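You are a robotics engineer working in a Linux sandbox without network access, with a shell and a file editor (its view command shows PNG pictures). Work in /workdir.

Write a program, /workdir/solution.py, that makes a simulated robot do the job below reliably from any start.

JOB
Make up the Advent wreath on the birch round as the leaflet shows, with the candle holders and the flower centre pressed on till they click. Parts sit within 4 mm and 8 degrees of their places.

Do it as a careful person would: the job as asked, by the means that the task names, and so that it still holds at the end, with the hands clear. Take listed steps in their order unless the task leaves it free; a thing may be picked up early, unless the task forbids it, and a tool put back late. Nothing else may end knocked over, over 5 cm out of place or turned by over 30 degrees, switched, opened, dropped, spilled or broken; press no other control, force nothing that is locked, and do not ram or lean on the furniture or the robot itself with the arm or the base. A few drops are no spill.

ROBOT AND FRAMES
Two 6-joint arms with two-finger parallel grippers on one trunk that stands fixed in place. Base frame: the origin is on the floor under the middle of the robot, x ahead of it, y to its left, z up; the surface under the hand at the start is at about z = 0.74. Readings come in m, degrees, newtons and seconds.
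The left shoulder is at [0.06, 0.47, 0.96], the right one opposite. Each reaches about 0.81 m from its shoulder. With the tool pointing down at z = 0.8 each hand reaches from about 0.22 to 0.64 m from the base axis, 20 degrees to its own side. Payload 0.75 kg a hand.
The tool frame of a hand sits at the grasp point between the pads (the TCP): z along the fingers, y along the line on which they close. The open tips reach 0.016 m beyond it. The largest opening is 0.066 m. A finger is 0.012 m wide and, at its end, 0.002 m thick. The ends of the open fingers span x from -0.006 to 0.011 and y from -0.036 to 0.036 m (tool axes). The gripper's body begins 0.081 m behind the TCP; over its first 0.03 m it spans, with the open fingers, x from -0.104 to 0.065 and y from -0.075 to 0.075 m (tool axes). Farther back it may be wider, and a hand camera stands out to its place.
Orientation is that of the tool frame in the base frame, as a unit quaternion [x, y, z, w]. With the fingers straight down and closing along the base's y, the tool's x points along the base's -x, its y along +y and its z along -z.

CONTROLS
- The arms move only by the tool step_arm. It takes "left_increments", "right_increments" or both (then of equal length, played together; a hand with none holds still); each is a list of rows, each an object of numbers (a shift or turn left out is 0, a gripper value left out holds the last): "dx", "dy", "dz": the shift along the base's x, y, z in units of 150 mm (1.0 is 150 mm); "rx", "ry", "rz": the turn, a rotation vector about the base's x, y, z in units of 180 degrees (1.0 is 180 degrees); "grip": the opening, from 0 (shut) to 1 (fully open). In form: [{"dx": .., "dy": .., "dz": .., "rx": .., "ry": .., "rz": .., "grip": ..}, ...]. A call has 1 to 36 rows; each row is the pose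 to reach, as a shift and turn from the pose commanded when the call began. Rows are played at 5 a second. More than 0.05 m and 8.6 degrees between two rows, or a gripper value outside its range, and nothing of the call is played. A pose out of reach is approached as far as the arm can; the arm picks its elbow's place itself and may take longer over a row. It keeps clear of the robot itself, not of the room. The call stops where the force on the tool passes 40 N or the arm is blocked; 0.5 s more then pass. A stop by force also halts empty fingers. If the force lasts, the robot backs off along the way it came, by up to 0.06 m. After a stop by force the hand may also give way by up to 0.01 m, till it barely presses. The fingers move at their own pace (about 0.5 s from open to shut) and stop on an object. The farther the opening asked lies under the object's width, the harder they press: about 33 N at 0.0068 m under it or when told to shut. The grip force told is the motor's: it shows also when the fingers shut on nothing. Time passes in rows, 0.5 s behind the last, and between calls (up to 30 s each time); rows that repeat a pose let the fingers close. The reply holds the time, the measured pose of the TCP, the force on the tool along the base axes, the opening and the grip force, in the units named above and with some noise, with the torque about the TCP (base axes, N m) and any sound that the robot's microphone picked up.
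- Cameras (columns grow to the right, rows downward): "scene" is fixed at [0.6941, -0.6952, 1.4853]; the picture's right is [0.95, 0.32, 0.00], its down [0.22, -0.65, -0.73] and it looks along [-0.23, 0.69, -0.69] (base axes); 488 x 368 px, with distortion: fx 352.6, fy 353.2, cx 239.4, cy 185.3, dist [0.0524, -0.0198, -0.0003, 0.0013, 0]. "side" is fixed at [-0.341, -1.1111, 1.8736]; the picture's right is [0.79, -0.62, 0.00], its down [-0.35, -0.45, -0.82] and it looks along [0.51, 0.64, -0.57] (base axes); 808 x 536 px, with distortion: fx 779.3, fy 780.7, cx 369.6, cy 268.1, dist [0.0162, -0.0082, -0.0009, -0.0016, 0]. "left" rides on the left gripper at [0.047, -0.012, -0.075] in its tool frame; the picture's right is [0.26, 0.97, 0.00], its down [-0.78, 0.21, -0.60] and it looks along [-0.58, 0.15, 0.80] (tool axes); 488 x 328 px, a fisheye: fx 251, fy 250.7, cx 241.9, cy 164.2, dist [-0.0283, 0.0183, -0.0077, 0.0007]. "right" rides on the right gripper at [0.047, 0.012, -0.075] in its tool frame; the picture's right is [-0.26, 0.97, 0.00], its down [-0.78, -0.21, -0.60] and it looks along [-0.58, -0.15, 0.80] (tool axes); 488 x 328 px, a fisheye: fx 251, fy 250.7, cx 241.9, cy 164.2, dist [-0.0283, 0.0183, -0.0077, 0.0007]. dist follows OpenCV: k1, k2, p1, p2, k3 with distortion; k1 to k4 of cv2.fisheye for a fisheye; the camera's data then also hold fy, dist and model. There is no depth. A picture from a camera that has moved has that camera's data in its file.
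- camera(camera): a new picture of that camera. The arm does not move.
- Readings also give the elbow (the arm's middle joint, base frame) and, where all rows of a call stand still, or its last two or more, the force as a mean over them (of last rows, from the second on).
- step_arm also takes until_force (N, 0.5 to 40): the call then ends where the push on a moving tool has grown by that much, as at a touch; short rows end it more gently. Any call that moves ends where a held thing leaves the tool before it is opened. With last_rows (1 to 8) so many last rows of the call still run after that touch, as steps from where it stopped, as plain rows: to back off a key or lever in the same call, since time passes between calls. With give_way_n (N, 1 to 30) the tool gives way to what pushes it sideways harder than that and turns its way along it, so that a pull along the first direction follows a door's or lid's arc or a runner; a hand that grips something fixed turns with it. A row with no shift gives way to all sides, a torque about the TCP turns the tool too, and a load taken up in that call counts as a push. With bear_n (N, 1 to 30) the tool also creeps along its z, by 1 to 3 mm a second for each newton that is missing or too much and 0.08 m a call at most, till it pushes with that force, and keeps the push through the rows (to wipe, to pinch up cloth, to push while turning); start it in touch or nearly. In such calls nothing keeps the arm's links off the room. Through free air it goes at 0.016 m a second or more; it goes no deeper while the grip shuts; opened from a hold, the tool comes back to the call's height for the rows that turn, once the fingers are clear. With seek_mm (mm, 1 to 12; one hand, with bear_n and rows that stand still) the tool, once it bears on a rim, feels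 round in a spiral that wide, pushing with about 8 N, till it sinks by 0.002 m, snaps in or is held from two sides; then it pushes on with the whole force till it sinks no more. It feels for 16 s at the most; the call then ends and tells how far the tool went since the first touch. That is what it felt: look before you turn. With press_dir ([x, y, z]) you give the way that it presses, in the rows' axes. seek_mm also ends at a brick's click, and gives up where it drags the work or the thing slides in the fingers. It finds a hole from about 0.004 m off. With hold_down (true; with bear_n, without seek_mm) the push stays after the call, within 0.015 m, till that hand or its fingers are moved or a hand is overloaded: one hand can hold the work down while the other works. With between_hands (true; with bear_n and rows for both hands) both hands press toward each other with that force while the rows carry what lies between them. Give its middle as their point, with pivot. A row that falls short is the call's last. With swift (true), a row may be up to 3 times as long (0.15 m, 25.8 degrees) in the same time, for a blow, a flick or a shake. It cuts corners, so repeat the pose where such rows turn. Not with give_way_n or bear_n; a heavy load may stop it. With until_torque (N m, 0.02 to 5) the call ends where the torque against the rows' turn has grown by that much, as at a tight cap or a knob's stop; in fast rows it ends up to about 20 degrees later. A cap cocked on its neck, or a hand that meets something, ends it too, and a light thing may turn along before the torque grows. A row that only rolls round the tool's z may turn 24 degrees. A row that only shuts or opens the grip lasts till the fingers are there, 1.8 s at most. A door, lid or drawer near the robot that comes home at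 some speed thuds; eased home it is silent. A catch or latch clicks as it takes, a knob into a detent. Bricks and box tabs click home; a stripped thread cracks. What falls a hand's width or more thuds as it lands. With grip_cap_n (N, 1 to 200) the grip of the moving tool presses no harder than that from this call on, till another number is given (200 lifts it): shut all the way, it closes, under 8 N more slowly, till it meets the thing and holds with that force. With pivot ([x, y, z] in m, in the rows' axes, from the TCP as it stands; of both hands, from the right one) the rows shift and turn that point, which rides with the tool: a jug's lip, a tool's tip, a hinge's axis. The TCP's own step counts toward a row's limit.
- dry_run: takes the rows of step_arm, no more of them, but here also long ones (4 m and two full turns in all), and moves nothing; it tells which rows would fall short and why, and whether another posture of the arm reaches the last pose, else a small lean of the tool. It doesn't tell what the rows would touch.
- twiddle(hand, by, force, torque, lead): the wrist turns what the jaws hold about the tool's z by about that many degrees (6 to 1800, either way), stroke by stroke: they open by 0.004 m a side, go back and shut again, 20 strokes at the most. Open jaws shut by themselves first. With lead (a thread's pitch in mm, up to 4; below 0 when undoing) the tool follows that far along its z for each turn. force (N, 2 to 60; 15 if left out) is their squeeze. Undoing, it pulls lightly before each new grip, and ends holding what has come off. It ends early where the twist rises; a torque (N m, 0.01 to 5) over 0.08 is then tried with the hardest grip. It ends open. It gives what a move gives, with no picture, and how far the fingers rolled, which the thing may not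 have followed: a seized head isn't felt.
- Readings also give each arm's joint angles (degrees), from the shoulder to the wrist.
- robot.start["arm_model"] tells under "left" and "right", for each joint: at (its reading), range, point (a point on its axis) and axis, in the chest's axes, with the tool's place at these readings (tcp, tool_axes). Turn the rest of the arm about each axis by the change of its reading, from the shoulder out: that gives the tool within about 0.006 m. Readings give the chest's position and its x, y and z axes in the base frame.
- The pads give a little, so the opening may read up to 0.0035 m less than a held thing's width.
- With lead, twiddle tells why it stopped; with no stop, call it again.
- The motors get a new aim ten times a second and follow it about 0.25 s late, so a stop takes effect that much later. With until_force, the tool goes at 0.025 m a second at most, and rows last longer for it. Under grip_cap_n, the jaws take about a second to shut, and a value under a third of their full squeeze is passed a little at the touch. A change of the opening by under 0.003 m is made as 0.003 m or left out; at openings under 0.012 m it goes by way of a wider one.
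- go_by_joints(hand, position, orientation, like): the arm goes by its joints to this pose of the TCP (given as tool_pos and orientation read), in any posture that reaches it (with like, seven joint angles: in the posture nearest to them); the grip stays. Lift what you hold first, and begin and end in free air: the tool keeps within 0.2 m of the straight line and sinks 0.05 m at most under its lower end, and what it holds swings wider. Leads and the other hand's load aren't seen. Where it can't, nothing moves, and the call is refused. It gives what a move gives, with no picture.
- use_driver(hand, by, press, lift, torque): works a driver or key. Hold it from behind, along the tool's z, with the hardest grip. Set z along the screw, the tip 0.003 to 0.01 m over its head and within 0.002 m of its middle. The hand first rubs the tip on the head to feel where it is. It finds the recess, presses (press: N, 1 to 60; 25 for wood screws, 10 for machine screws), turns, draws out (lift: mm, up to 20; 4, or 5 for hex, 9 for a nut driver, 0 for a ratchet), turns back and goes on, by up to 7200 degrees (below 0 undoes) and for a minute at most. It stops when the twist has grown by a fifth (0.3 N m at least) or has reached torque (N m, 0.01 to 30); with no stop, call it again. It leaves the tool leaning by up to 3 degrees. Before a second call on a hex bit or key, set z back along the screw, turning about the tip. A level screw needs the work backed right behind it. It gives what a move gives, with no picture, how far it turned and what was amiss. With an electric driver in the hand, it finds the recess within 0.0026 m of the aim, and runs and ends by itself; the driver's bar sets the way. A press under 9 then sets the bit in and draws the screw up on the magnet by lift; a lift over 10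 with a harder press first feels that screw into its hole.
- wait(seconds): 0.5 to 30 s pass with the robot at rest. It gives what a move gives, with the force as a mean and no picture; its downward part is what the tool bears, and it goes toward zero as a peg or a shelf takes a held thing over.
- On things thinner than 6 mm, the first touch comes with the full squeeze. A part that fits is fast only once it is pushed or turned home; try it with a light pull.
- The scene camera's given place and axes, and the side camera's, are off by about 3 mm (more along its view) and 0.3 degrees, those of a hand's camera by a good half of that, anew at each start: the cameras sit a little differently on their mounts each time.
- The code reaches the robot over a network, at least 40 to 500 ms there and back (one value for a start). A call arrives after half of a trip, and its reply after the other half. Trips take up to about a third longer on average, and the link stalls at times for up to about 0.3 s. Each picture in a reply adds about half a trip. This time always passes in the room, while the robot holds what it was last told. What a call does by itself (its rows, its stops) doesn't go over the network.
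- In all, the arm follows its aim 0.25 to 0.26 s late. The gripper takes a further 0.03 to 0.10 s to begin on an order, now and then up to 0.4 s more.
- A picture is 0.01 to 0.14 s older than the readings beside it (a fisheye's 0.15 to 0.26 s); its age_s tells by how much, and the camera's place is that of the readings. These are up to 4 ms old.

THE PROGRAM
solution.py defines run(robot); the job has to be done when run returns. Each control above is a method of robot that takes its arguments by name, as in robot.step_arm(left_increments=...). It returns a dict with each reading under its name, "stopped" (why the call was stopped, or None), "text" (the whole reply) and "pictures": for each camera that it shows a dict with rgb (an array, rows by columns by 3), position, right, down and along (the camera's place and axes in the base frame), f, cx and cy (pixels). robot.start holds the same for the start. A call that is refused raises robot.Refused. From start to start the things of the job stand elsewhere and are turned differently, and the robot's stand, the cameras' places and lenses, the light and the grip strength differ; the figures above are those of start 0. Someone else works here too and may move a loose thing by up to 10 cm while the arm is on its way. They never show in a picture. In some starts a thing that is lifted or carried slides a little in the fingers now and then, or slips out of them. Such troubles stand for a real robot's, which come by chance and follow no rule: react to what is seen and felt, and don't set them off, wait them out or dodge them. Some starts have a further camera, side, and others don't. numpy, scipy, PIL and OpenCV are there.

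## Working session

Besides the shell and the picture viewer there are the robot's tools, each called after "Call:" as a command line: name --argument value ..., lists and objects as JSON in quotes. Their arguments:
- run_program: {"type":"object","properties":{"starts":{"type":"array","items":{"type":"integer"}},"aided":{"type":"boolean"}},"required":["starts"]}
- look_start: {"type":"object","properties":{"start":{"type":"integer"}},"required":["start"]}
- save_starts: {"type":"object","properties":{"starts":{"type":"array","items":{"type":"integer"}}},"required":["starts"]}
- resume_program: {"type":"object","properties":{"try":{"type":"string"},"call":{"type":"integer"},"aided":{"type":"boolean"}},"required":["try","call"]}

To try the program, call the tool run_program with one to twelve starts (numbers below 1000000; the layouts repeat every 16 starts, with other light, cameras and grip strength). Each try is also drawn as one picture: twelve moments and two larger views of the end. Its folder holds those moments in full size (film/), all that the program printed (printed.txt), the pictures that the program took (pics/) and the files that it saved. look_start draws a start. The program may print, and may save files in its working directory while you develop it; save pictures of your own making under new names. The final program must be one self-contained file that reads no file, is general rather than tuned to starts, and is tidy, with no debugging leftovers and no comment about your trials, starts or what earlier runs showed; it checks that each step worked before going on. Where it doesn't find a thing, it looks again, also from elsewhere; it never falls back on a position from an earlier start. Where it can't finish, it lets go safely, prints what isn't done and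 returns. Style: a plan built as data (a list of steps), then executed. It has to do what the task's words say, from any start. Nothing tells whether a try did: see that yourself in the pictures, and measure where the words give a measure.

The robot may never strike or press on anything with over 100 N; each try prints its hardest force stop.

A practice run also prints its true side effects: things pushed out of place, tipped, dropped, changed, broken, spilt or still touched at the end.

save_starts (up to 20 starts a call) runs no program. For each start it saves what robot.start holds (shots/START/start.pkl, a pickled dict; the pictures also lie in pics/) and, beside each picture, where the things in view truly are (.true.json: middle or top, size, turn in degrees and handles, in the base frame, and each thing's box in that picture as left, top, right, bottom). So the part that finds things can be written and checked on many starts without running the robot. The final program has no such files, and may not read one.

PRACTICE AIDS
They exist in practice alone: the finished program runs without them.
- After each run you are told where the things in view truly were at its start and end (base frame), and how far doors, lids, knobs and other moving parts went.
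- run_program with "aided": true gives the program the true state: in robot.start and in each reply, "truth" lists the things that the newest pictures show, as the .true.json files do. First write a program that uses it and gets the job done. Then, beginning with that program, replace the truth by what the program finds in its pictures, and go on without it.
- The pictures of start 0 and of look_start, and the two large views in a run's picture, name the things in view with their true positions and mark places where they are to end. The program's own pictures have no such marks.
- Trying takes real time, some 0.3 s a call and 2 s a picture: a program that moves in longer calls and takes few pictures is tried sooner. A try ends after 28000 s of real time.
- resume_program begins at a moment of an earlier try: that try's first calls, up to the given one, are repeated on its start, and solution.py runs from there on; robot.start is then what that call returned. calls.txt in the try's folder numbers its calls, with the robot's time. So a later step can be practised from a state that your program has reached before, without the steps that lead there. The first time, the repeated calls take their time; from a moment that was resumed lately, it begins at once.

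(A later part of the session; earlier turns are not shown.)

View /workdir/v/fit.png

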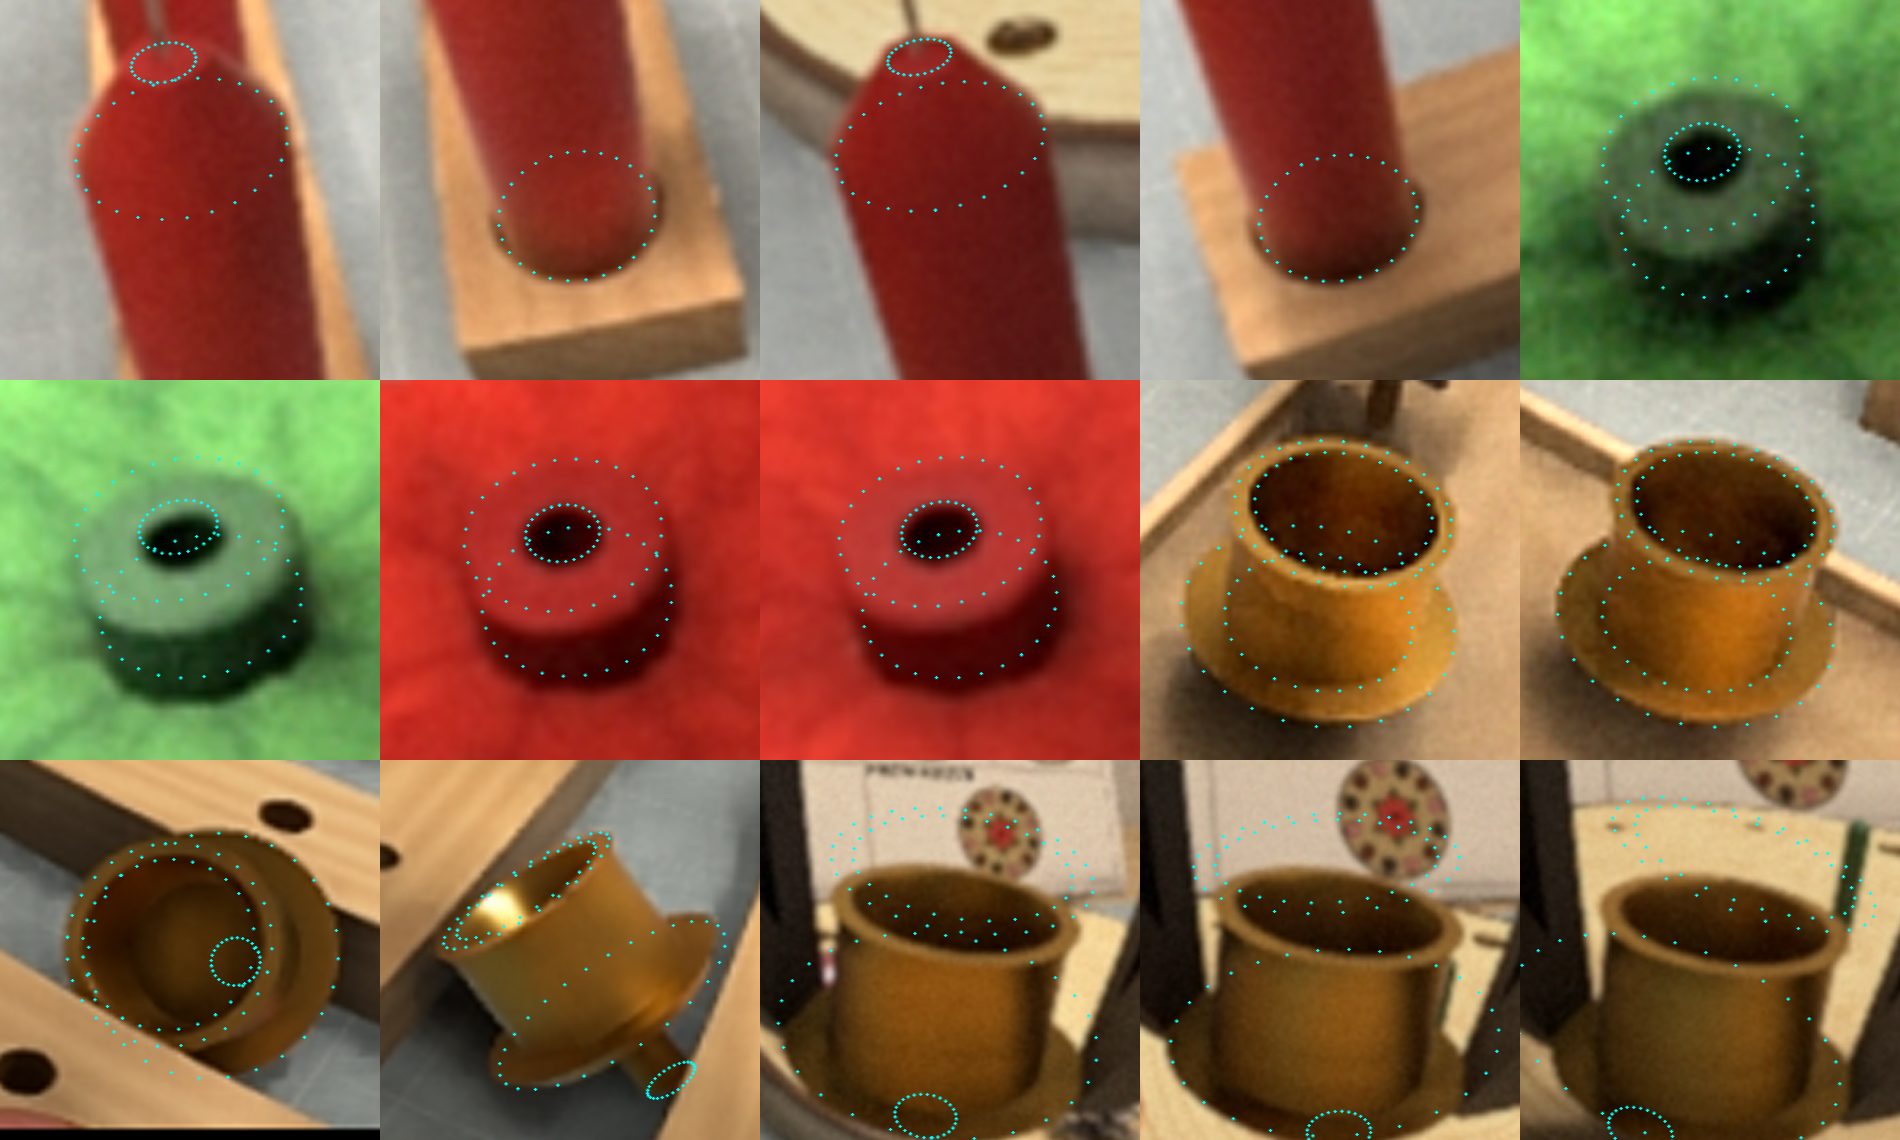

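```bash
cd /workdir && ls && wc -l src/*.py && cat build.sh
```

```text
__pycache__
build.sh
cal.pkl
common.py
dots.py
e7cal.pkl
lib.py
mount.pkl
pics
runs
shots
sim.py
solution.py
src
src_old
start0
t1.py
t10.py
t11.py
t12.py
t13.py
t14.py
t15.py
t16.py
t17.py
t18.py
t19.py
t2.py
t20.py
t21.py
t22.py
t23.py
t24.py
t25.py
t26.py
t27.py
t28.py
t29.py
t3.py
t30.py
t31.py
t32.py
t33.py
t34.py
t35.py
t36.py
t4.py
t5.py
t6.py
t7.py
t8.py
t9.py
v
  149 src/a1_geometry.py
  258 src/a2_views.py
  140 src/a3_arm.py
  177 src/a4_world.py
  100 src/a5_sight.py
   71 src/a6_moves.py
   66 src/dev.py
   34 src/e2.py
   34 src/e3.py
   30 src/e4.py
   24 src/e5.py
   35 src/e6.py
   26 src/e7.py
   42 src/exp0.py
   22 src/kin0.py
 1208 total
#!/bin/bash
# build.sh eN : library + dev + experiment ; build.sh : final
cd /workdir
if [ -n "$1" ]; then cat src/a*.py src/dev.py src/$1.py > solution.py; else cat src/a*.py src/z*.py > solution.py; fi
python -m py_compile solution.py && wc -l solution.py
```

```bash
cd /workdir && cat src/a0*.py 2>/dev/null; cat src/a1_geometry.py src/a2_views.py
```

```text
"""Make up the Advent wreath on the birch round.

Both arms calibrate themselves on the holes of the round. Every part is then
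found with a hand camera, gripped, measured again in the fingers, set in its
place and checked. Lengths are in metres and angles in radians.
"""
from dataclasses import dataclass
from functools import cached_property

import cv2
import numpy as np
from scipy.ndimage import distance_transform_edt
from scipy.optimize import least_squares
from scipy.spatial.transform import Rotation

MM, DEG = 1e-3, np.pi / 180
UP = np.array([0.0, 0.0, 1.0])


class Trouble(Exception):
    """A step did not go as planned."""


# ---------------------------------------------------------------- geometry

def rot_x(a):
    c, s = np.cos(a), np.sin(a)
    return np.array([[1, 0, 0], [0, c, -s], [0, s, c]])


def rot_y(a):
    c, s = np.cos(a), np.sin(a)
    return np.array([[c, 0, s], [0, 1, 0], [-s, 0, c]])


def rot_z(a):
    c, s = np.cos(a), np.sin(a)
    return np.array([[c, -s, 0], [s, c, 0], [0, 0, 1]])


def turn(vector):
    """The rotation matrix of a rotation vector."""
    return cv2.Rodrigues(np.asarray(vector, float))[0]


def turn_of(matrix):
    """The rotation vector of a rotation matrix."""
    return Rotation.from_matrix(matrix).as_rotvec()


def pose(position, rotation=np.eye(3)):
    result = np.eye(4)
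    result[:3, :3], result[:3, 3] = rotation, position
    return result


def inverse(frame):
    return pose(-frame[:3, 3] @ frame[:3, :3], frame[:3, :3].T)


def carry(frame, points):
    """Points given in a frame, expressed in that frame's parent."""
    return np.asarray(points) @ frame[:3, :3].T + frame[:3, 3]


def shifted(frame, shift):
    return pose(frame[:3, 3] + shift, frame[:3, :3])


def norm(vectors):
    return np.sqrt(np.sum(np.square(vectors), axis=-1))


def unit(vectors):
    return np.asarray(vectors) / np.maximum(norm(vectors), 1e-12)[..., None]


def angle_between(a, b):
    return np.arccos(np.clip(np.sum(unit(a) * unit(b), axis=-1), -1, 1))


def wrap(angle, period=2 * np.pi):
    return (angle + period / 2) % period - period / 2


def heading(angle):
    return np.stack([np.cos(angle), np.sin(angle), np.zeros_like(angle)], axis=-1)


def bearing(vector):
    return np.arctan2(vector[..., 1], vector[..., 0])


def swing(source, target):
    """The smallest rotation that takes one direction to another."""
    axis = np.cross(source, target)
    if norm(axis) < 1e-9:
        axis = np.cross(source, [0.6, 0.8, 0.0])
    return turn(unit(axis) * angle_between(source, target))


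def attitude(yaw, lean):
    """Fingers down, tips leaning out along the yaw, closing line level."""
    return rot_z(yaw) @ rot_y(-lean) @ np.diag([-1.0, 1.0, -1.0])


# -------------------------------------------------------------- kinematics

UPPER_ARM, FOREARM, WRIST_TO_TCP = np.array([0.06, 0.0, 0.30]), 0.30, 0.1997
WRIST_REACH = 0.600
LINK_TO_TOOL = np.array([[0.0, 0, 1], [0, 1, 0], [-1, 0, 0]])
JOINT_LOW = np.array([-170, -95, -80, -150, 12, -165]) * DEG
JOINT_HIGH = np.array([170, 66, 82, 150, 120, 165]) * DEG


def forward(shoulder, q):
    """The tool frame at these joint angles."""
    upper = rot_z(q[0]) @ rot_y(q[1])
    fore = upper @ rot_y(q[2])
    hand = fore @ rot_x(q[3]) @ rot_y(q[4]) @ rot_x(q[5])
    tcp = shoulder + upper @ UPPER_ARM + fore[:, 0] * FOREARM + hand[:, 0] * WRIST_TO_TCP
    return pose(tcp, hand @ LINK_TO_TOOL)


def backward(shoulder, tool):
    """The joint angles, elbow up, that come nearest to a tool frame."""
    wrist = tool[:3, 3] - WRIST_TO_TCP * tool[:3, 2] - shoulder
    upper, span = norm(UPPER_ARM), norm(wrist)
    rise = np.arcsin(wrist[2] / span)
    at_shoulder = np.arccos(np.clip((upper**2 + span**2 - FOREARM**2) / (2 * upper * span), -1, 1))
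    at_wrist = np.arccos(np.clip((FOREARM**2 + span**2 - upper**2) / (2 * FOREARM * span), -1, 1))
    waist, lift = bearing(wrist), np.arctan2(UPPER_ARM[2], UPPER_ARM[0]) - rise - at_shoulder
    w = (rot_z(waist) @ rot_y(at_wrist - rise)).T @ tool[:3, :3] @ LINK_TO_TOOL.T
    return np.array([waist, lift, at_wrist - rise - lift, np.arctan2(w[1, 0], -w[2, 0]),
                     np.arccos(np.clip(w[0, 0], -1, 1)), np.arctan2(w[0, 1], w[0, 2])])


def solve(shoulder, tool):
    """Joint angles for a tool frame, or None where the arm is not at ease."""
    if norm(tool[:3, 3] - WRIST_TO_TCP * tool[:3, 2] - shoulder) > WRIST_REACH:
        return None
    q = backward(shoulder, tool)
    return q if np.all((q > JOINT_LOW) & (q < JOINT_HIGH)) else None


def jacobian(function, x, step=1e-5):
    base = function(x)
    return np.stack([(function(x + d) - base) / step for d in np.eye(len(x)) * step], axis=-1)


# ------------------------------------------------------------------- views

def camera_frame(picture):
    axes = np.array([picture["right"], picture["down"], picture["along"]], float).T
    return pose(picture["position"], Rotation.from_matrix(axes).as_matrix())


class View:
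    """A hand camera's picture, placed by the arm's calibration."""

    def __init__(self, picture, arm):
        self.rgb, self.arm, self.width = picture["rgb"], arm, arm.width
        self.focal = np.array([picture["f"], picture["fy"]])
        self.centre = np.array([picture["cx"], picture["cy"]])
        self.lens = np.r_[np.asarray(picture["dist"], float)[::-1], 1.0]
        self.q = backward(arm.shoulder, camera_frame(picture) @ inverse(arm.mount))
        self.place()

    def frame_for(self, errors):
        tool = forward(self.arm.shoulder, self.q + errors[:6])
        return tool @ pose(errors[6:9], turn(errors[9:12])) @ self.arm.mount

    def place(self):
        self.tool = forward(self.arm.shoulder, self.q + self.arm.errors[:6])
        self.frame = self.frame_for(self.arm.errors)
        self.eye = self.frame[:3, 3]

    def project(self, points, frame=None):
        frame = self.frame if frame is None else frame
        local = (np.asarray(points) - frame[:3, 3]) @ frame[:3, :3]
        off_axis = np.maximum(norm(local[..., :2]), 1e-12)
        angle = np.minimum(np.arctan2(off_axis, local[..., 2]), 1.5)
        radius = angle * np.polyval(self.lens, angle**2)
        return self.centre + self.focal * local[..., :2] * (radius / off_axis)[..., None]

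    def rays(self, pixels):
        flat = (np.asarray(pixels, float) - self.centre) / self.focal
        radius = angle = np.maximum(norm(flat), 1e-12)
        for _ in range(4):
            angle = radius / np.polyval(self.lens, angle**2)
        local = np.concatenate([flat * (np.sin(angle) / radius)[..., None], np.cos(angle)[..., None]], -1)
        return local @ self.frame[:3, :3].T

    def on_level(self, pixels, z):
        rays = self.rays(pixels)
        return self.eye + rays * ((z - self.eye[2]) / np.minimum(rays[..., 2], -1e-3))[..., None]

    @cached_property
    def smooth(self):
        return blur(self.rgb, 0.7)

    @cached_property
    def tones(self):
        """Log red/green, log blue/green and log green, each against the mat's."""
        red, green, blue = cv2.split(np.log(self.smooth + 6) - self.arm.white)
        return red - green, blue - green, green

    @cached_property
    def clear(self):
        """1 where neither a finger nor the lens hood is in the way."""
        mask = np.zeros(self.rgb.shape[:2], np.uint8)
        cv2.circle(mask, self.centre.astype(int).tolist(), 256, 1, -1)
        for side in (-1, 1):
            fill(mask, self.project(carry(self.tool, finger_points(self.width, side))), 0)
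        return cv2.erode(mask, disc(5), borderValue=0).astype(np.float32)

    @cached_property
    def colours(self):
        """For each colour of the parts, from -1 (surely not) to 1 (surely)."""
        red, blue, green = self.tones
        across, down = np.gradient(np.log(np.exp(green) + 0.1))
        a, b, c = (blur(product, 2.2) for product in (across * across, down * down, across * down))
        grain = np.sqrt(np.maximum((a + b) / 2 - np.hypot((a - b) / 2, c), 0))
        grain = np.log(cv2.medianBlur(np.clip(grain * 1275, 0, 255).astype(np.uint8), 13) / np.float32(1275) + 0.005)
        soft_red, soft_blue = blur(red, 1.5), blur(blue, 1.5)
        tests = {"green": [(-0.17 - red) / 0.1],
                 "red": [(red - 0.75) / 0.2, (blue + 0.7) / 0.15],
                 "pink": [(red - 0.39) / 0.08, (0.95 - red) / 0.1, (blue + 0.2 + 0.35 * red) / 0.1],
                 "brass": [(-0.6 - blue) / 0.15, (red - 0.05) / 0.1, (-blue - red) / 0.1],
                 "scales": [(grain + 3.2) / 0.4, (soft_red - 0.07) / 0.04, (0.42 - soft_red) / 0.06, (soft_blue + 0.33) / 0.06]}
        colours = {name: np.clip(np.min(margins, axis=0), -1, 1) for name, margins in tests.items()}
        glint = (red > -0.03) & (blue > 0.03) & (green > -0.6) & (blur(colours["pink"], 6) > -0.8)
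        colours["pink"] = np.maximum(colours["pink"], cv2.morphologyEx(colours["pink"], cv2.MORPH_CLOSE, disc(21)) * glint - ~glint)
        return {**colours, "pin": (red - blue) / 0.15, "bore": -np.log(norm(self.smooth) + 30) / 0.3}


def disc(size):
    return cv2.getStructuringElement(cv2.MORPH_ELLIPSE, (size, size))


def blur(image, sigma):
    return cv2.GaussianBlur(np.float32(image), (0, 0), sigma)


def fill(image, pixels, value):
    cv2.fillConvexPoly(image, cv2.convexHull(np.int32(np.clip(pixels, -2000, 2000) * 16)), value, shift=4)


def sample(image, pixels):
    """An image's values at a table of pixels; 0 outside it."""
    return cv2.remap(image, np.float32(pixels), None, cv2.INTER_LINEAR)


def find_dots(view):
    """Dark spots on bare wood: column, row and area of each."""
    grey = blur(view.rgb @ np.float32([0.45, 0.45, 0.1]), 0.7)
    ground = cv2.morphologyEx(grey, cv2.MORPH_CLOSE, disc(25))
    dark = (grey < 0.68 * ground) & (ground > 60)
    count, labels, boxes, _ = cv2.connectedComponentsWithStats(dark.astype(np.uint8))
    dots = []
    for label in range(1, count):
        x, y, w, h, area = boxes[label]
        cut = min(x, y) < 4 or x + w > grey.shape[1] - 4 or y + h > grey.shape[0] - 4
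        if cut or not max(3, 0.45 * w * h) <= area <= 1200:
            continue
        window = np.s_[y - 4:y + h + 4, x - 4:x + w + 4]
        spot = (labels[window] == label).astype(np.uint8)
        inner = cv2.dilate(spot, np.ones((3, 3), np.uint8))
        ring = (cv2.dilate(spot, disc(7)) > 0) & (inner == 0)
        wood = np.median(grey[window][ring])
        red, green, blue = np.median(view.rgb[window][ring], axis=0)
        if grey[window][ring].min() < 0.62 * wood or grey[window].min() > 0.58 * wood:
            continue
        weight = np.clip(0.9 - grey[window] / wood, 0, 0.45) / 0.45 * inner
        if red > 1.1 * blue and green > 0.6 * red and weight.sum() > 1:
            rows, columns = np.mgrid[window]
            dots.append([np.average(columns, weights=weight), np.average(rows, weights=weight), weight.sum()])
    return np.array(dots).reshape(-1, 3)


def pair_up(found, expected, limit):
    """Indices of the found and expected points that are each other's nearest."""
    if not len(found) or not len(expected):
        return np.zeros((2, 0), int)
    apart = norm(found[:, None] - expected[None])
    pairs = [(i, j) for i, j in enumerate(apart.argmin(1)) if apart[i, j] < limit and apart[:, j].argmin() == i]
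    return np.array(pairs, int).reshape(-1, 2).T


# ------------------------------------------------------------- calibration

TABLE_TOP, MAT_TOP, ROUND_TOP = 0.740, 0.748, 0.773
ROUND_RADIUS, HOLE_RING = 0.131, 0.103
HOLE_ANGLES = (45 + 30 * np.arange(12)) * DEG
ARM_DOUBT = np.r_[np.array([1.5, 0.6, 0.6, 4, 1.2, 2.5]) * DEG, [2 * MM] * 3, [0.25 * DEG] * 3]
DOT_NOISE = 0.35


def holes_of(x, y, yaw):
    """The round's twelve holes, anticlockwise; every third takes a holder."""
    return np.array([x, y, ROUND_TOP]) + HOLE_RING * heading(HOLE_ANGLES + yaw)


def find_round(view):
    """The round's place in one view and its dots by hole, without prior knowledge."""
    dots = find_dots(view)
    flat = view.on_level(dots[:, :2], ROUND_TOP) @ [1, 1j, 0]
    ring = HOLE_RING * np.exp(1j * HOLE_ANGLES)
    guesses = []
    for a in flat:
        for b in flat:
            scale = (b - a) / (ring[1] - ring[0])
            if 0.7 < abs(scale) < 1.4:
                miss = np.abs(flat[:, None] - (a + scale * (ring - ring[0]))).min(0)
                guesses.append((np.exp(-(miss / 0.015)**2).sum(), a - scale * ring[0], scale))
    best = None
    for _, middle, scale in sorted(guesses, key=lambda guess: -guess[0])[:8]:
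        spot = np.array([middle.real, middle.imag, np.angle(scale)])
        holes, bent = holes_of(*spot), np.zeros(6)

        def seen(change):
            return view.project(holes, pose(view.eye + change[:3], turn(change[3:]) @ view.frame[:3, :3]))

        i, j = pair_up(np.c_[flat.real, flat.imag], (middle + scale * ring).view(float).reshape(-1, 2), 0.018)
        for limit in (6, 3, 1.5):
            if len(i) >= 4:
                bent = least_squares(lambda c: np.r_[(seen(c)[j] - dots[i, :2]).ravel(), c[:3] / 0.04, c[3:] / 0.1],
                                     bent, loss="soft_l1").x
                i, j = pair_up(dots[:, :2], seen(bent), limit)
        if len(i) >= 6 and norm(bent[3:]) < 12 * DEG and (best is None or len(i) > len(best[1])):
            best = spot, i, j
    if best is None:
        return None
    spot, i, j = best
    reach = holes_of(*spot)[j] - view.eye
    size = dots[i, 2] * norm(reach)**3 / -reach[:, 2]
    first = int(np.argmax([size[j % 3 == k].mean() if np.any(j % 3 == k) else 0 for k in range(3)]))
    yaw = wrap(spot[2] + first * 30 * DEG, 90 * DEG)
    j = (j + round((spot[2] - yaw) / (30 * DEG))) % 12
    return np.r_[spot[:2], yaw], dots[i, :2], j


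class Calibration:
    """One estimate of both arms' errors and of the round's place and turn."""

    def __init__(self, arms):
        self.state = np.zeros(27)
        self.cover = np.diag(np.r_[ARM_DOUBT, ARM_DOUBT, 1, 1, 1]**2)
        self.spot = self.state[24:]
        self.slots = {arm.side: slice(12 * k, 12 * k + 12) for k, arm in enumerate(arms)}
        for arm in arms:
            arm.errors = self.state[self.slots[arm.side]]

    @property
    def middle(self):
        return np.r_[self.spot[:2], ROUND_TOP]

    @property
    def holes(self):
        return holes_of(*self.spot)

    def loosen(self, distance):
        """Allow for the round having slid."""
        self.cover[24:, 24:] += np.diag([distance, distance, distance / HOLE_RING])**2

    def predict(self, state, sightings):
        holes = holes_of(*state[24:])
        return np.concatenate([view.project(holes[j], view.frame_for(state[self.slots[view.arm.side]])).ravel()
                               for view, _, j in sightings])

    def fit(self, sightings):
        """State, covariance and typical miss in pixels for (view, pixels, holes) sightings."""
        seen = np.concatenate([pixels.ravel() for _, pixels, _ in sightings])
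        state, known = self.state.copy(), np.linalg.inv(self.cover)
        for tolerance in (30, 10, 3, 1.5, 1, 1):
            miss = seen - self.predict(state, sightings)
            slope = jacobian(lambda s: self.predict(s, sightings), state)
            weighted = slope.T / (1 + (miss / tolerance)**2) / DOT_NOISE**2
            cover = np.linalg.inv(known + weighted @ slope)
            state = state + cover @ (weighted @ miss - known @ (state - self.state))
        return state, cover, np.percentile(np.abs(miss), 80)

    def learn(self, sightings):
        """Take the sightings in, if they agree with each other."""
        state, cover, miss = self.fit(sightings)
        if miss < 1.5:
            self.state[:], self.cover = state, cover
            for view, _, _ in sightings:
                view.place()
        return miss < 1.5

    def follow(self, view, open_holes=range(12), slack=4 * MM):
        """Refresh the round's place from a view; the holes seen, with their places."""
        open_holes = np.array(list(open_holes), int)
        dots = find_dots(view)[:, :2]
        found, holes = view.on_level(dots, ROUND_TOP), self.holes[open_holes]
        i, j = pair_up(found, holes, 3 * slack + 3 * MM)
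        if not len(i):
            return {}
        moves = found[i] - holes[j]
        agreed = norm(moves - np.median(moves, axis=0)) < 3 * MM + slack
        i, j = i[agreed], open_holes[j[agreed]]
        self.loosen(slack)
        if not len(i) or not self.learn([(view, dots[i], j)]):
            return {}
        return dict(zip(j.tolist(), view.on_level(dots[i], ROUND_TOP)))
```

```bash
cd /workdir && cat src/a3_arm.py src/a4_world.py
```

```text
# -------------------------------------------------------------------- arms

MAX_OPENING = 0.066
# How far a joint rests from its aim after being dragged to larger or to smaller angles.
LAG_UP = np.array([-0.22, 0.35, -0.3, -0.25, -0.25, -0.25]) * DEG
LAG_DOWN = np.array([0.2, 2.5, 0.7, 0.25, 0.45, 0.25]) * DEG


def between(start, end, pace, spin=6 * DEG):
    """Frames along a straight line, the end included."""
    shift, twist = (end - start)[:3, 3], turn_of(end[:3, :3] @ start[:3, :3].T)
    count = int(np.ceil(max(norm(shift) / pace, norm(twist) / spin, 1)))
    return [pose(start[:3, 3] + share * shift, turn(share * twist) @ start[:3, :3])
            for share in np.arange(1, count + 1) / count]


def sweep(shoulder, start, end, pace=0.03):
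    """Joint angles along a straight line in joint space, easing out."""
    for count in range(1, 200):
        path = start + np.sin(np.linspace(0, np.pi / 2, count + 1))[:, None] * (end - start)
        frames = [forward(shoulder, q) for q in path]
        if all(len(between(a, b, pace)) == 1 for a, b in zip(frames, frames[1:])):
            return list(path[1:])


class Arm:
    """One arm. Joint angles are the motors'; frames are the calibrated ones."""

    def __init__(self, robot, side):
        self.robot, self.side, self.errors = robot, side, np.zeros(12)
        model, start = robot.start["arm_model"][side], robot.start
        self.shoulder = np.array(start["chest position"]) + np.array(model["point"][1]) @ np.array(start["chest axes"])
        self.read(start)
        self.aim = self.q.copy()
        self.mount = inverse(forward(self.shoulder, self.q)) @ camera_frame(start["pictures"][side])
        self.lag = np.array([LAG_UP, LAG_DOWN])
        self.random = np.random.default_rng(0)

    def read(self, reply):
        self.reply = reply
        rotation = Rotation.from_quat(reply[self.side + "_orientation"]).as_matrix()
        self.q = backward(self.shoulder, pose(reply[self.side + "_tool_pos"], rotation))
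        self.width, self.squeeze = reply[self.side + "_width"], reply[self.side + "_grasp_force"]
        self.force = np.array(reply[self.side + "_contact_force"])
        return reply

    def tool_at(self, q):
        return forward(self.shoulder, q + self.errors[:6])

    @property
    def tool(self):
        return self.tool_at(self.q)

    def joints_for(self, tool):
        return backward(self.shoulder, tool) - self.errors[:6]

    def look(self):
        view = View(self.robot.camera(camera=self.side)["pictures"][self.side], self)
        self.q = view.q.copy()
        return view

    def send(self, frames, grip=None, **options):
        """Play motor frames as the rows of one call."""
        origin, rows = forward(self.shoulder, self.aim), []
        for frame in frames:
            shift, spin = (frame - origin)[:3, 3] / 0.15, turn_of(frame[:3, :3] @ origin[:3, :3].T) / np.pi
            rows.append(dict(zip(("dx", "dy", "dz", "rx", "ry", "rz"), np.r_[shift, spin].round(9).tolist())))
            if grip is not None:
                rows[-1]["grip"] = float(np.clip(grip / MAX_OPENING, 0, 1))
        reply = self.read(self.robot.step_arm(**{self.side + "_increments": rows}, **options))
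        self.aim = backward(self.shoulder, frames[-1])
        return reply

    def shift(self, shift, rows=1, rest=0, **options):
        origin = forward(self.shoulder, self.aim)
        shares = np.minimum(np.arange(1, rows + rest + 1) / rows, 1)
        return self.send([shifted(origin, share * np.asarray(shift)) for share in shares], **options)

    def set_grip(self, opening, **options):
        return self.shift(np.zeros(3), grip=opening, **options)

    def drive(self, path, rest=0, **options):
        """Drag the joints along a path of angles, each aim leading by the joint's friction."""
        frames, last, lag = [forward(self.shoulder, self.aim)], self.q, self.q - self.aim
        for q in path:
            moving = np.clip(np.abs(q - last) / (0.15 * DEG), 0, 1)
            lag = np.clip(lag + moving * (np.where(q > last, LAG_UP, LAG_DOWN) - lag), LAG_UP, LAG_DOWN)
            frames += between(frames[-1], forward(self.shoulder, q - lag), 0.049, 8.5 * DEG)
            last = q
        frames = frames[1:] + frames[-1:] * rest
        for first in range(0, len(frames), 36):
            self.send(frames[first:first + 36], **options)
        self.lag = np.array([LAG_UP, LAG_DOWN])

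    def line(self, tool, pace=0.015, **options):
        self.drive([self.joints_for(frame) for frame in between(self.tool, tool, pace)], **options)

    def glide(self, q, **options):
        self.drive(sweep(self.shoulder, self.q, q), **options)

    def jump(self, q):
        """Go to q by the robot's own planner, which also resets its aim."""
        tool = forward(self.shoulder, q)
        self.read(self.robot.go_by_joints(hand=self.side, position=tool[:3, 3].tolist(),
                                          orientation=Rotation.from_matrix(tool[:3, :3]).as_quat().tolist(),
                                          like=list(self.reply[self.side + "_joint angles"])))
        self.aim = np.array(q)

    def nudge(self, point, target, weights=(1, 1, 0.5), learn=True):
        """One shift of the aim that should bring a point of the tool to a target despite friction."""
        origin, before = forward(self.shoulder, self.aim), self.q
        aiming = jacobian(lambda shift: backward(self.shoulder, shifted(origin, shift)), np.zeros(3))
        moving = jacobian(lambda q: carry(self.tool_at(q), point), before)
        wanted, lag = target - carry(self.tool, point), before - self.aim
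        low, high = np.minimum(self.lag[0], lag), np.maximum(self.lag[1], lag)
        doubt = self.random.normal(size=(6, 1, 6)) * np.array([0.03, 0.06, 0.08, 0.08, 0.1, 0.08]) * DEG
        best = wanted
        for spread in (12 * MM, 5 * MM, 2 * MM, 0.7 * MM):
            shifts = np.vstack([best, best + self.random.normal(size=(1500, 3)) * spread])
            behind = lag - shifts @ aiming.T + np.concatenate([doubt, -doubt])
            misses = ((np.clip(behind, low, high) - behind) @ moving.T - wanted) * weights
            best = shifts[np.argmin(np.mean(np.sum(misses**2, -1), 0) + 0.003 * np.sum(shifts**2, -1))]
        self.shift(best, rows=int(norm(best) / 0.012) + 1, rest=1)
        if learn:
            lag, moved = self.q - self.aim, self.q - before
            self.lag[0] = np.where(moved > 0.1 * DEG, (self.lag[0] + lag) / 2, np.minimum(self.lag[0], lag))
            self.lag[1] = np.where(moved < -0.1 * DEG, (self.lag[1] + lag) / 2, np.maximum(self.lag[1], lag))
        return carry(self.tool, point) - target

    def settle(self, point, target, tolerance, tries=10):
        """Nudge until a point of the tool is at a target; tells whether it got there."""
        tolerance = np.asarray(tolerance)
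        miss = carry(self.tool, point) - target
        for _ in range(tries):
            if norm(miss / tolerance) < 1:
                break
            miss = self.nudge(point, target, tolerance.min() / tolerance)
        return norm(miss / tolerance) < 1


# ------------------------------------------------------------------- world

def lathe(rings, count):
    """Points on circles about the z axis, each given by height and radius."""
    circle = heading(np.arange(count) * 2 * np.pi / count)
    return (rings[:, None, :1] * UP + rings[:, None, 1:] * circle).reshape(-1, 3)


class Kind:
    """A sort of part: convex round pieces as (height, radius) in mm above its foot, and any leaves."""

    def __init__(self, name, pieces, middle, core, bore=None, leaves=0, leaf=()):
        self.name, self.middle, self.core, self.leaves = name, middle * MM, core * MM, leaves
        self.colour, sections = pieces[-1][0], [np.array(rings, float) for _, rings in pieces]
        self.pieces = [(colour, lathe(rings * MM, 36)) for (colour, _), rings in zip(pieces, sections)]
        self.bore = None if bore is None else np.array(bore) * MM
        if leaves:
            blade = np.array([(x, side * y, 4) for x, y in leaf for side in (-1, 1)]) * MM
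            self.pieces += [(self.colour, blade @ rot_z(2 * np.pi * k / leaves)) for k in range(leaves)]
            sections.append(np.array([(0, leaf[-1][0] / 2), (0, leaf[-1][0]), (3, leaf[-1][0])]))
        self.rings = np.vstack(sections) * MM
        self.hull = lathe(self.rings, 24 if leaves else 12)
        self.height, self.radius = self.rings.max(0)
        solid = np.zeros((200, 200), np.uint8)
        for rings in sections:
            fill(solid, np.vstack([rings[:, ::-1], rings[:, ::-1] * [0, 1]]) + [0, 40], 1)
        self.gaps = (distance_transform_edt(1 - solid) - distance_transform_edt(solid) + solid) * MM

    def distance(self, height, radius):
        place = np.stack([height / MM + 40, radius / MM], -1)
        cell = np.clip(place, 0, 199)
        return self.gaps[tuple(np.rint(cell).astype(int).T)].T + norm(place - cell) * MM

    def at(self, middle, axis=UP, spin=0.0):
        return Part(self, pose(middle - self.middle * axis, swing(UP, axis) @ rot_z(spin)))


PIN = [(0, 1.9), (1.5, 2.8), (16, 2.8)]
BALL = [(37.8 - 16.7 * np.cos(a), 16.7 * np.sin(a)) for a in np.linspace(0, np.pi, 19)]
GREEN = Kind("green leaf whorl", [("green", [(0, 8), (12, 8)])], 4, 34, (12, 3), 6,
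             [(0, 0), (20, 15), (31, 17.4), (41, 15.5), (51, 10.5), (58, 5.7), (64, 0)])
RED = Kind("red petal whorl", [("red", [(0, 8), (12, 8)])], 4, 30, (12, 3), 7,
           [(0, 0), (17, 13.5), (27, 14.7), (35, 12.5), (42, 8.8), (47, 4.9), (52, 0)])
CENTRE = Kind("flower centre", [("brass", [(0, 8), (15, 8), (18, 6)])], 8, 7.5, (0, 3))
HOLDER = Kind("candle holder", [("brass", [(0, 2.8), (1.5, 3.8), (16, 3.8)]), ("brass", [(15.5, 18.8), (16.3, 18.8)]),
                                ("brass", [(36, 13.6), (37, 13.6)]), ("brass", [(16, 12.8), (36, 12.8)])], 26, 13, (37, 11.4))
CONE = Kind("pine cone pick", [("pin", PIN), ("scales", [(15, 9), (19, 15), (26, 17.5), (35, 17.5), (45, 12.5), (54, 5)])], 33, 16)
BAUBLE = Kind("bauble pick", [("pin", PIN), ("brass", [(15.3, 5.8), (23, 5.8)]), ("pink", BALL)], 37.8, 17)
CANDLE = Kind("red candle", [("red", [(0, 9.5), (1, 10.3), (86, 10.3), (96, 3)])], 48, 10)
ROUND = Kind("birch round", [("wood", [(0, 133), (25, 133)]), ("green", [(25, 3), (58, 3)])], 25, 133)


@dataclass(eq=False)
class Part:
    """A part with its frame: the origin is its foot and z is its axis."""
    kind: Kind
    frame: np.ndarray

    @property
    def foot(self):
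        return self.frame[:3, 3]

    @property
    def axis(self):
        return self.frame[:3, 2]

    @property
    def middle(self):
        return self.foot + self.kind.middle * self.axis

    @property
    def tilt(self):
        return angle_between(self.axis, UP)

    @property
    def points(self):
        return carry(self.frame, self.kind.hull)

    def moved(self, frame):
        return Part(self.kind, frame @ self.frame)

    def changed(self, change):
        """The part shifted by change[:3] and turned about its middle by change[3:]."""
        return self.moved(pose(self.middle + change[:3], turn(change[3:])) @ pose(-self.middle))

    def change_from(self, other):
        return np.r_[self.middle - other.middle, turn_of(self.frame[:3, :3] @ other.frame[:3, :3].T)]

    def distance(self, points):
        offset = points - self.foot
        height = offset @ self.axis
        return self.kind.distance(height, norm(offset - height[..., None] * self.axis))


def lattice(xs, ys, zs):
    return np.stack(np.meshgrid(xs, ys, zs), -1).reshape(-1, 3) * MM


def finger_points(opening, side):
    """Points on one finger, in the tool frame."""
    points = []
    for z in (16, 12, 7, 2, -4, -11, -19, -28, -38, -50, -63, -76):
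        low, high, thick = (np.interp(z, (-76, -50, 16), ends) for ends in ((-20, -24, -4), (20, 28, 7), (26, 28, 2)))
        points.append(lattice(np.linspace(low, high, 3), side * (opening / MM / 2 + np.array([0, thick])), [z]))
    return np.vstack(points)


HAND_BODY = np.vstack([lattice((-20, 0, 20), np.linspace(-75, 75, 11), (-100, -76)),
                       lattice((-40, 18), (-22, 0, 22), np.linspace(-230, -85, 7)),
                       lattice((-112, -90, -68), (-22, 0, 22), (-140, -96)),
                       lattice((44, 66), (-20, 0, 20), (-85,)), lattice((57,), (-20, 0, 20), (-73,))])


def hand_points(opening):
    return np.vstack([finger_points(opening, -1), finger_points(opening, 1), HAND_BODY])


def block(x, y, z):
    """A box between these bounds: its frame and half sizes."""
    bounds = np.array([x, y, z], float)
    return pose(bounds.mean(1)), np.diff(bounds)[:, 0] / 2


RACK_TOP, HOLE_DEPTH = 0.767, 0.015
RACK_ROWS = {HOLDER: 0.19, CONE: 0.26, BAUBLE: 0.33, CANDLE: -0.19}
RACK_SLOTS = (-0.105, -0.035, 0.035, 0.105)
MAT_BLOCKS = ([block((-0.16, 0.16), (-0.42, 0.42), (0, MAT_TOP))]
              + [block((-0.12, 0.12), (y - 0.015, y + 0.015), (0, RACK_TOP)) for y in RACK_ROWS.values()])
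STATION_BLOCKS = [block((-0.174, 0.062), (0.463, 0.8), (0, 0.823)),
                  (pose([0.185, 0, MAT_TOP], rot_y(31 * DEG)) @ pose([0.1, 0, 0.15]), np.array([0.1, 0.23, 0.16])),
                  block((-0.4, 0.6), (-1, 1), (0, TABLE_TOP))]


class World:
    """What is known of the table: the station, the mat with its racks, the round and the parts."""

    def __init__(self, calibration):
        self.calibration = calibration
        self.station = self.mat = pose(np.r_[calibration.spot[:2], 0], rot_z(calibration.spot[2]))
        self.loose, self.placed = [], []

    @property
    def round(self):
        return ROUND.at(self.calibration.middle)

    @property
    def blocks(self):
        return ([(self.mat @ frame, half) for frame, half in MAT_BLOCKS]
                + [(self.station @ frame, half) for frame, half in STATION_BLOCKS])

    def fixed_distance(self, points):
        gaps = self.round.distance(points)
        for frame, half in self.blocks:
            beyond = np.abs(carry(inverse(frame), points)) - half
            gaps = np.minimum(gaps, norm(np.maximum(beyond, 0)) + np.minimum(beyond.max(-1), 0))
        return gaps

    def in_sight(self, eye, points):
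        """Which points no rack, box or leaflet hides from an eye, and which aren't sunk into the round."""
        free = self.round.distance(points) > -1.5 * MM
        for frame, half in self.blocks[1:-1]:
            start, way = carry(inverse(frame), eye), (points - eye) @ frame[:3, :3] + 1e-9
            near, far = (-np.sign(way) * half - start) / way, (np.sign(way) * half - start) / way
            free &= np.maximum(near.max(-1), 0) > np.minimum(far.min(-1), 1)
        return free

    def distance(self, points, parts):
        """The least distance from these points to the given parts."""
        low, high = points.min(0) - 0.1, points.max(0) + 0.1
        return min([part.distance(points).min() for part in parts if np.all((low < part.middle) & (part.middle < high))],
                   default=0.1)

    def clearance(self, points, ignore=()):
        parts = [part for part in self.loose + self.placed if part not in ignore]
        return min(self.fixed_distance(points).min(), self.distance(points, parts))
```

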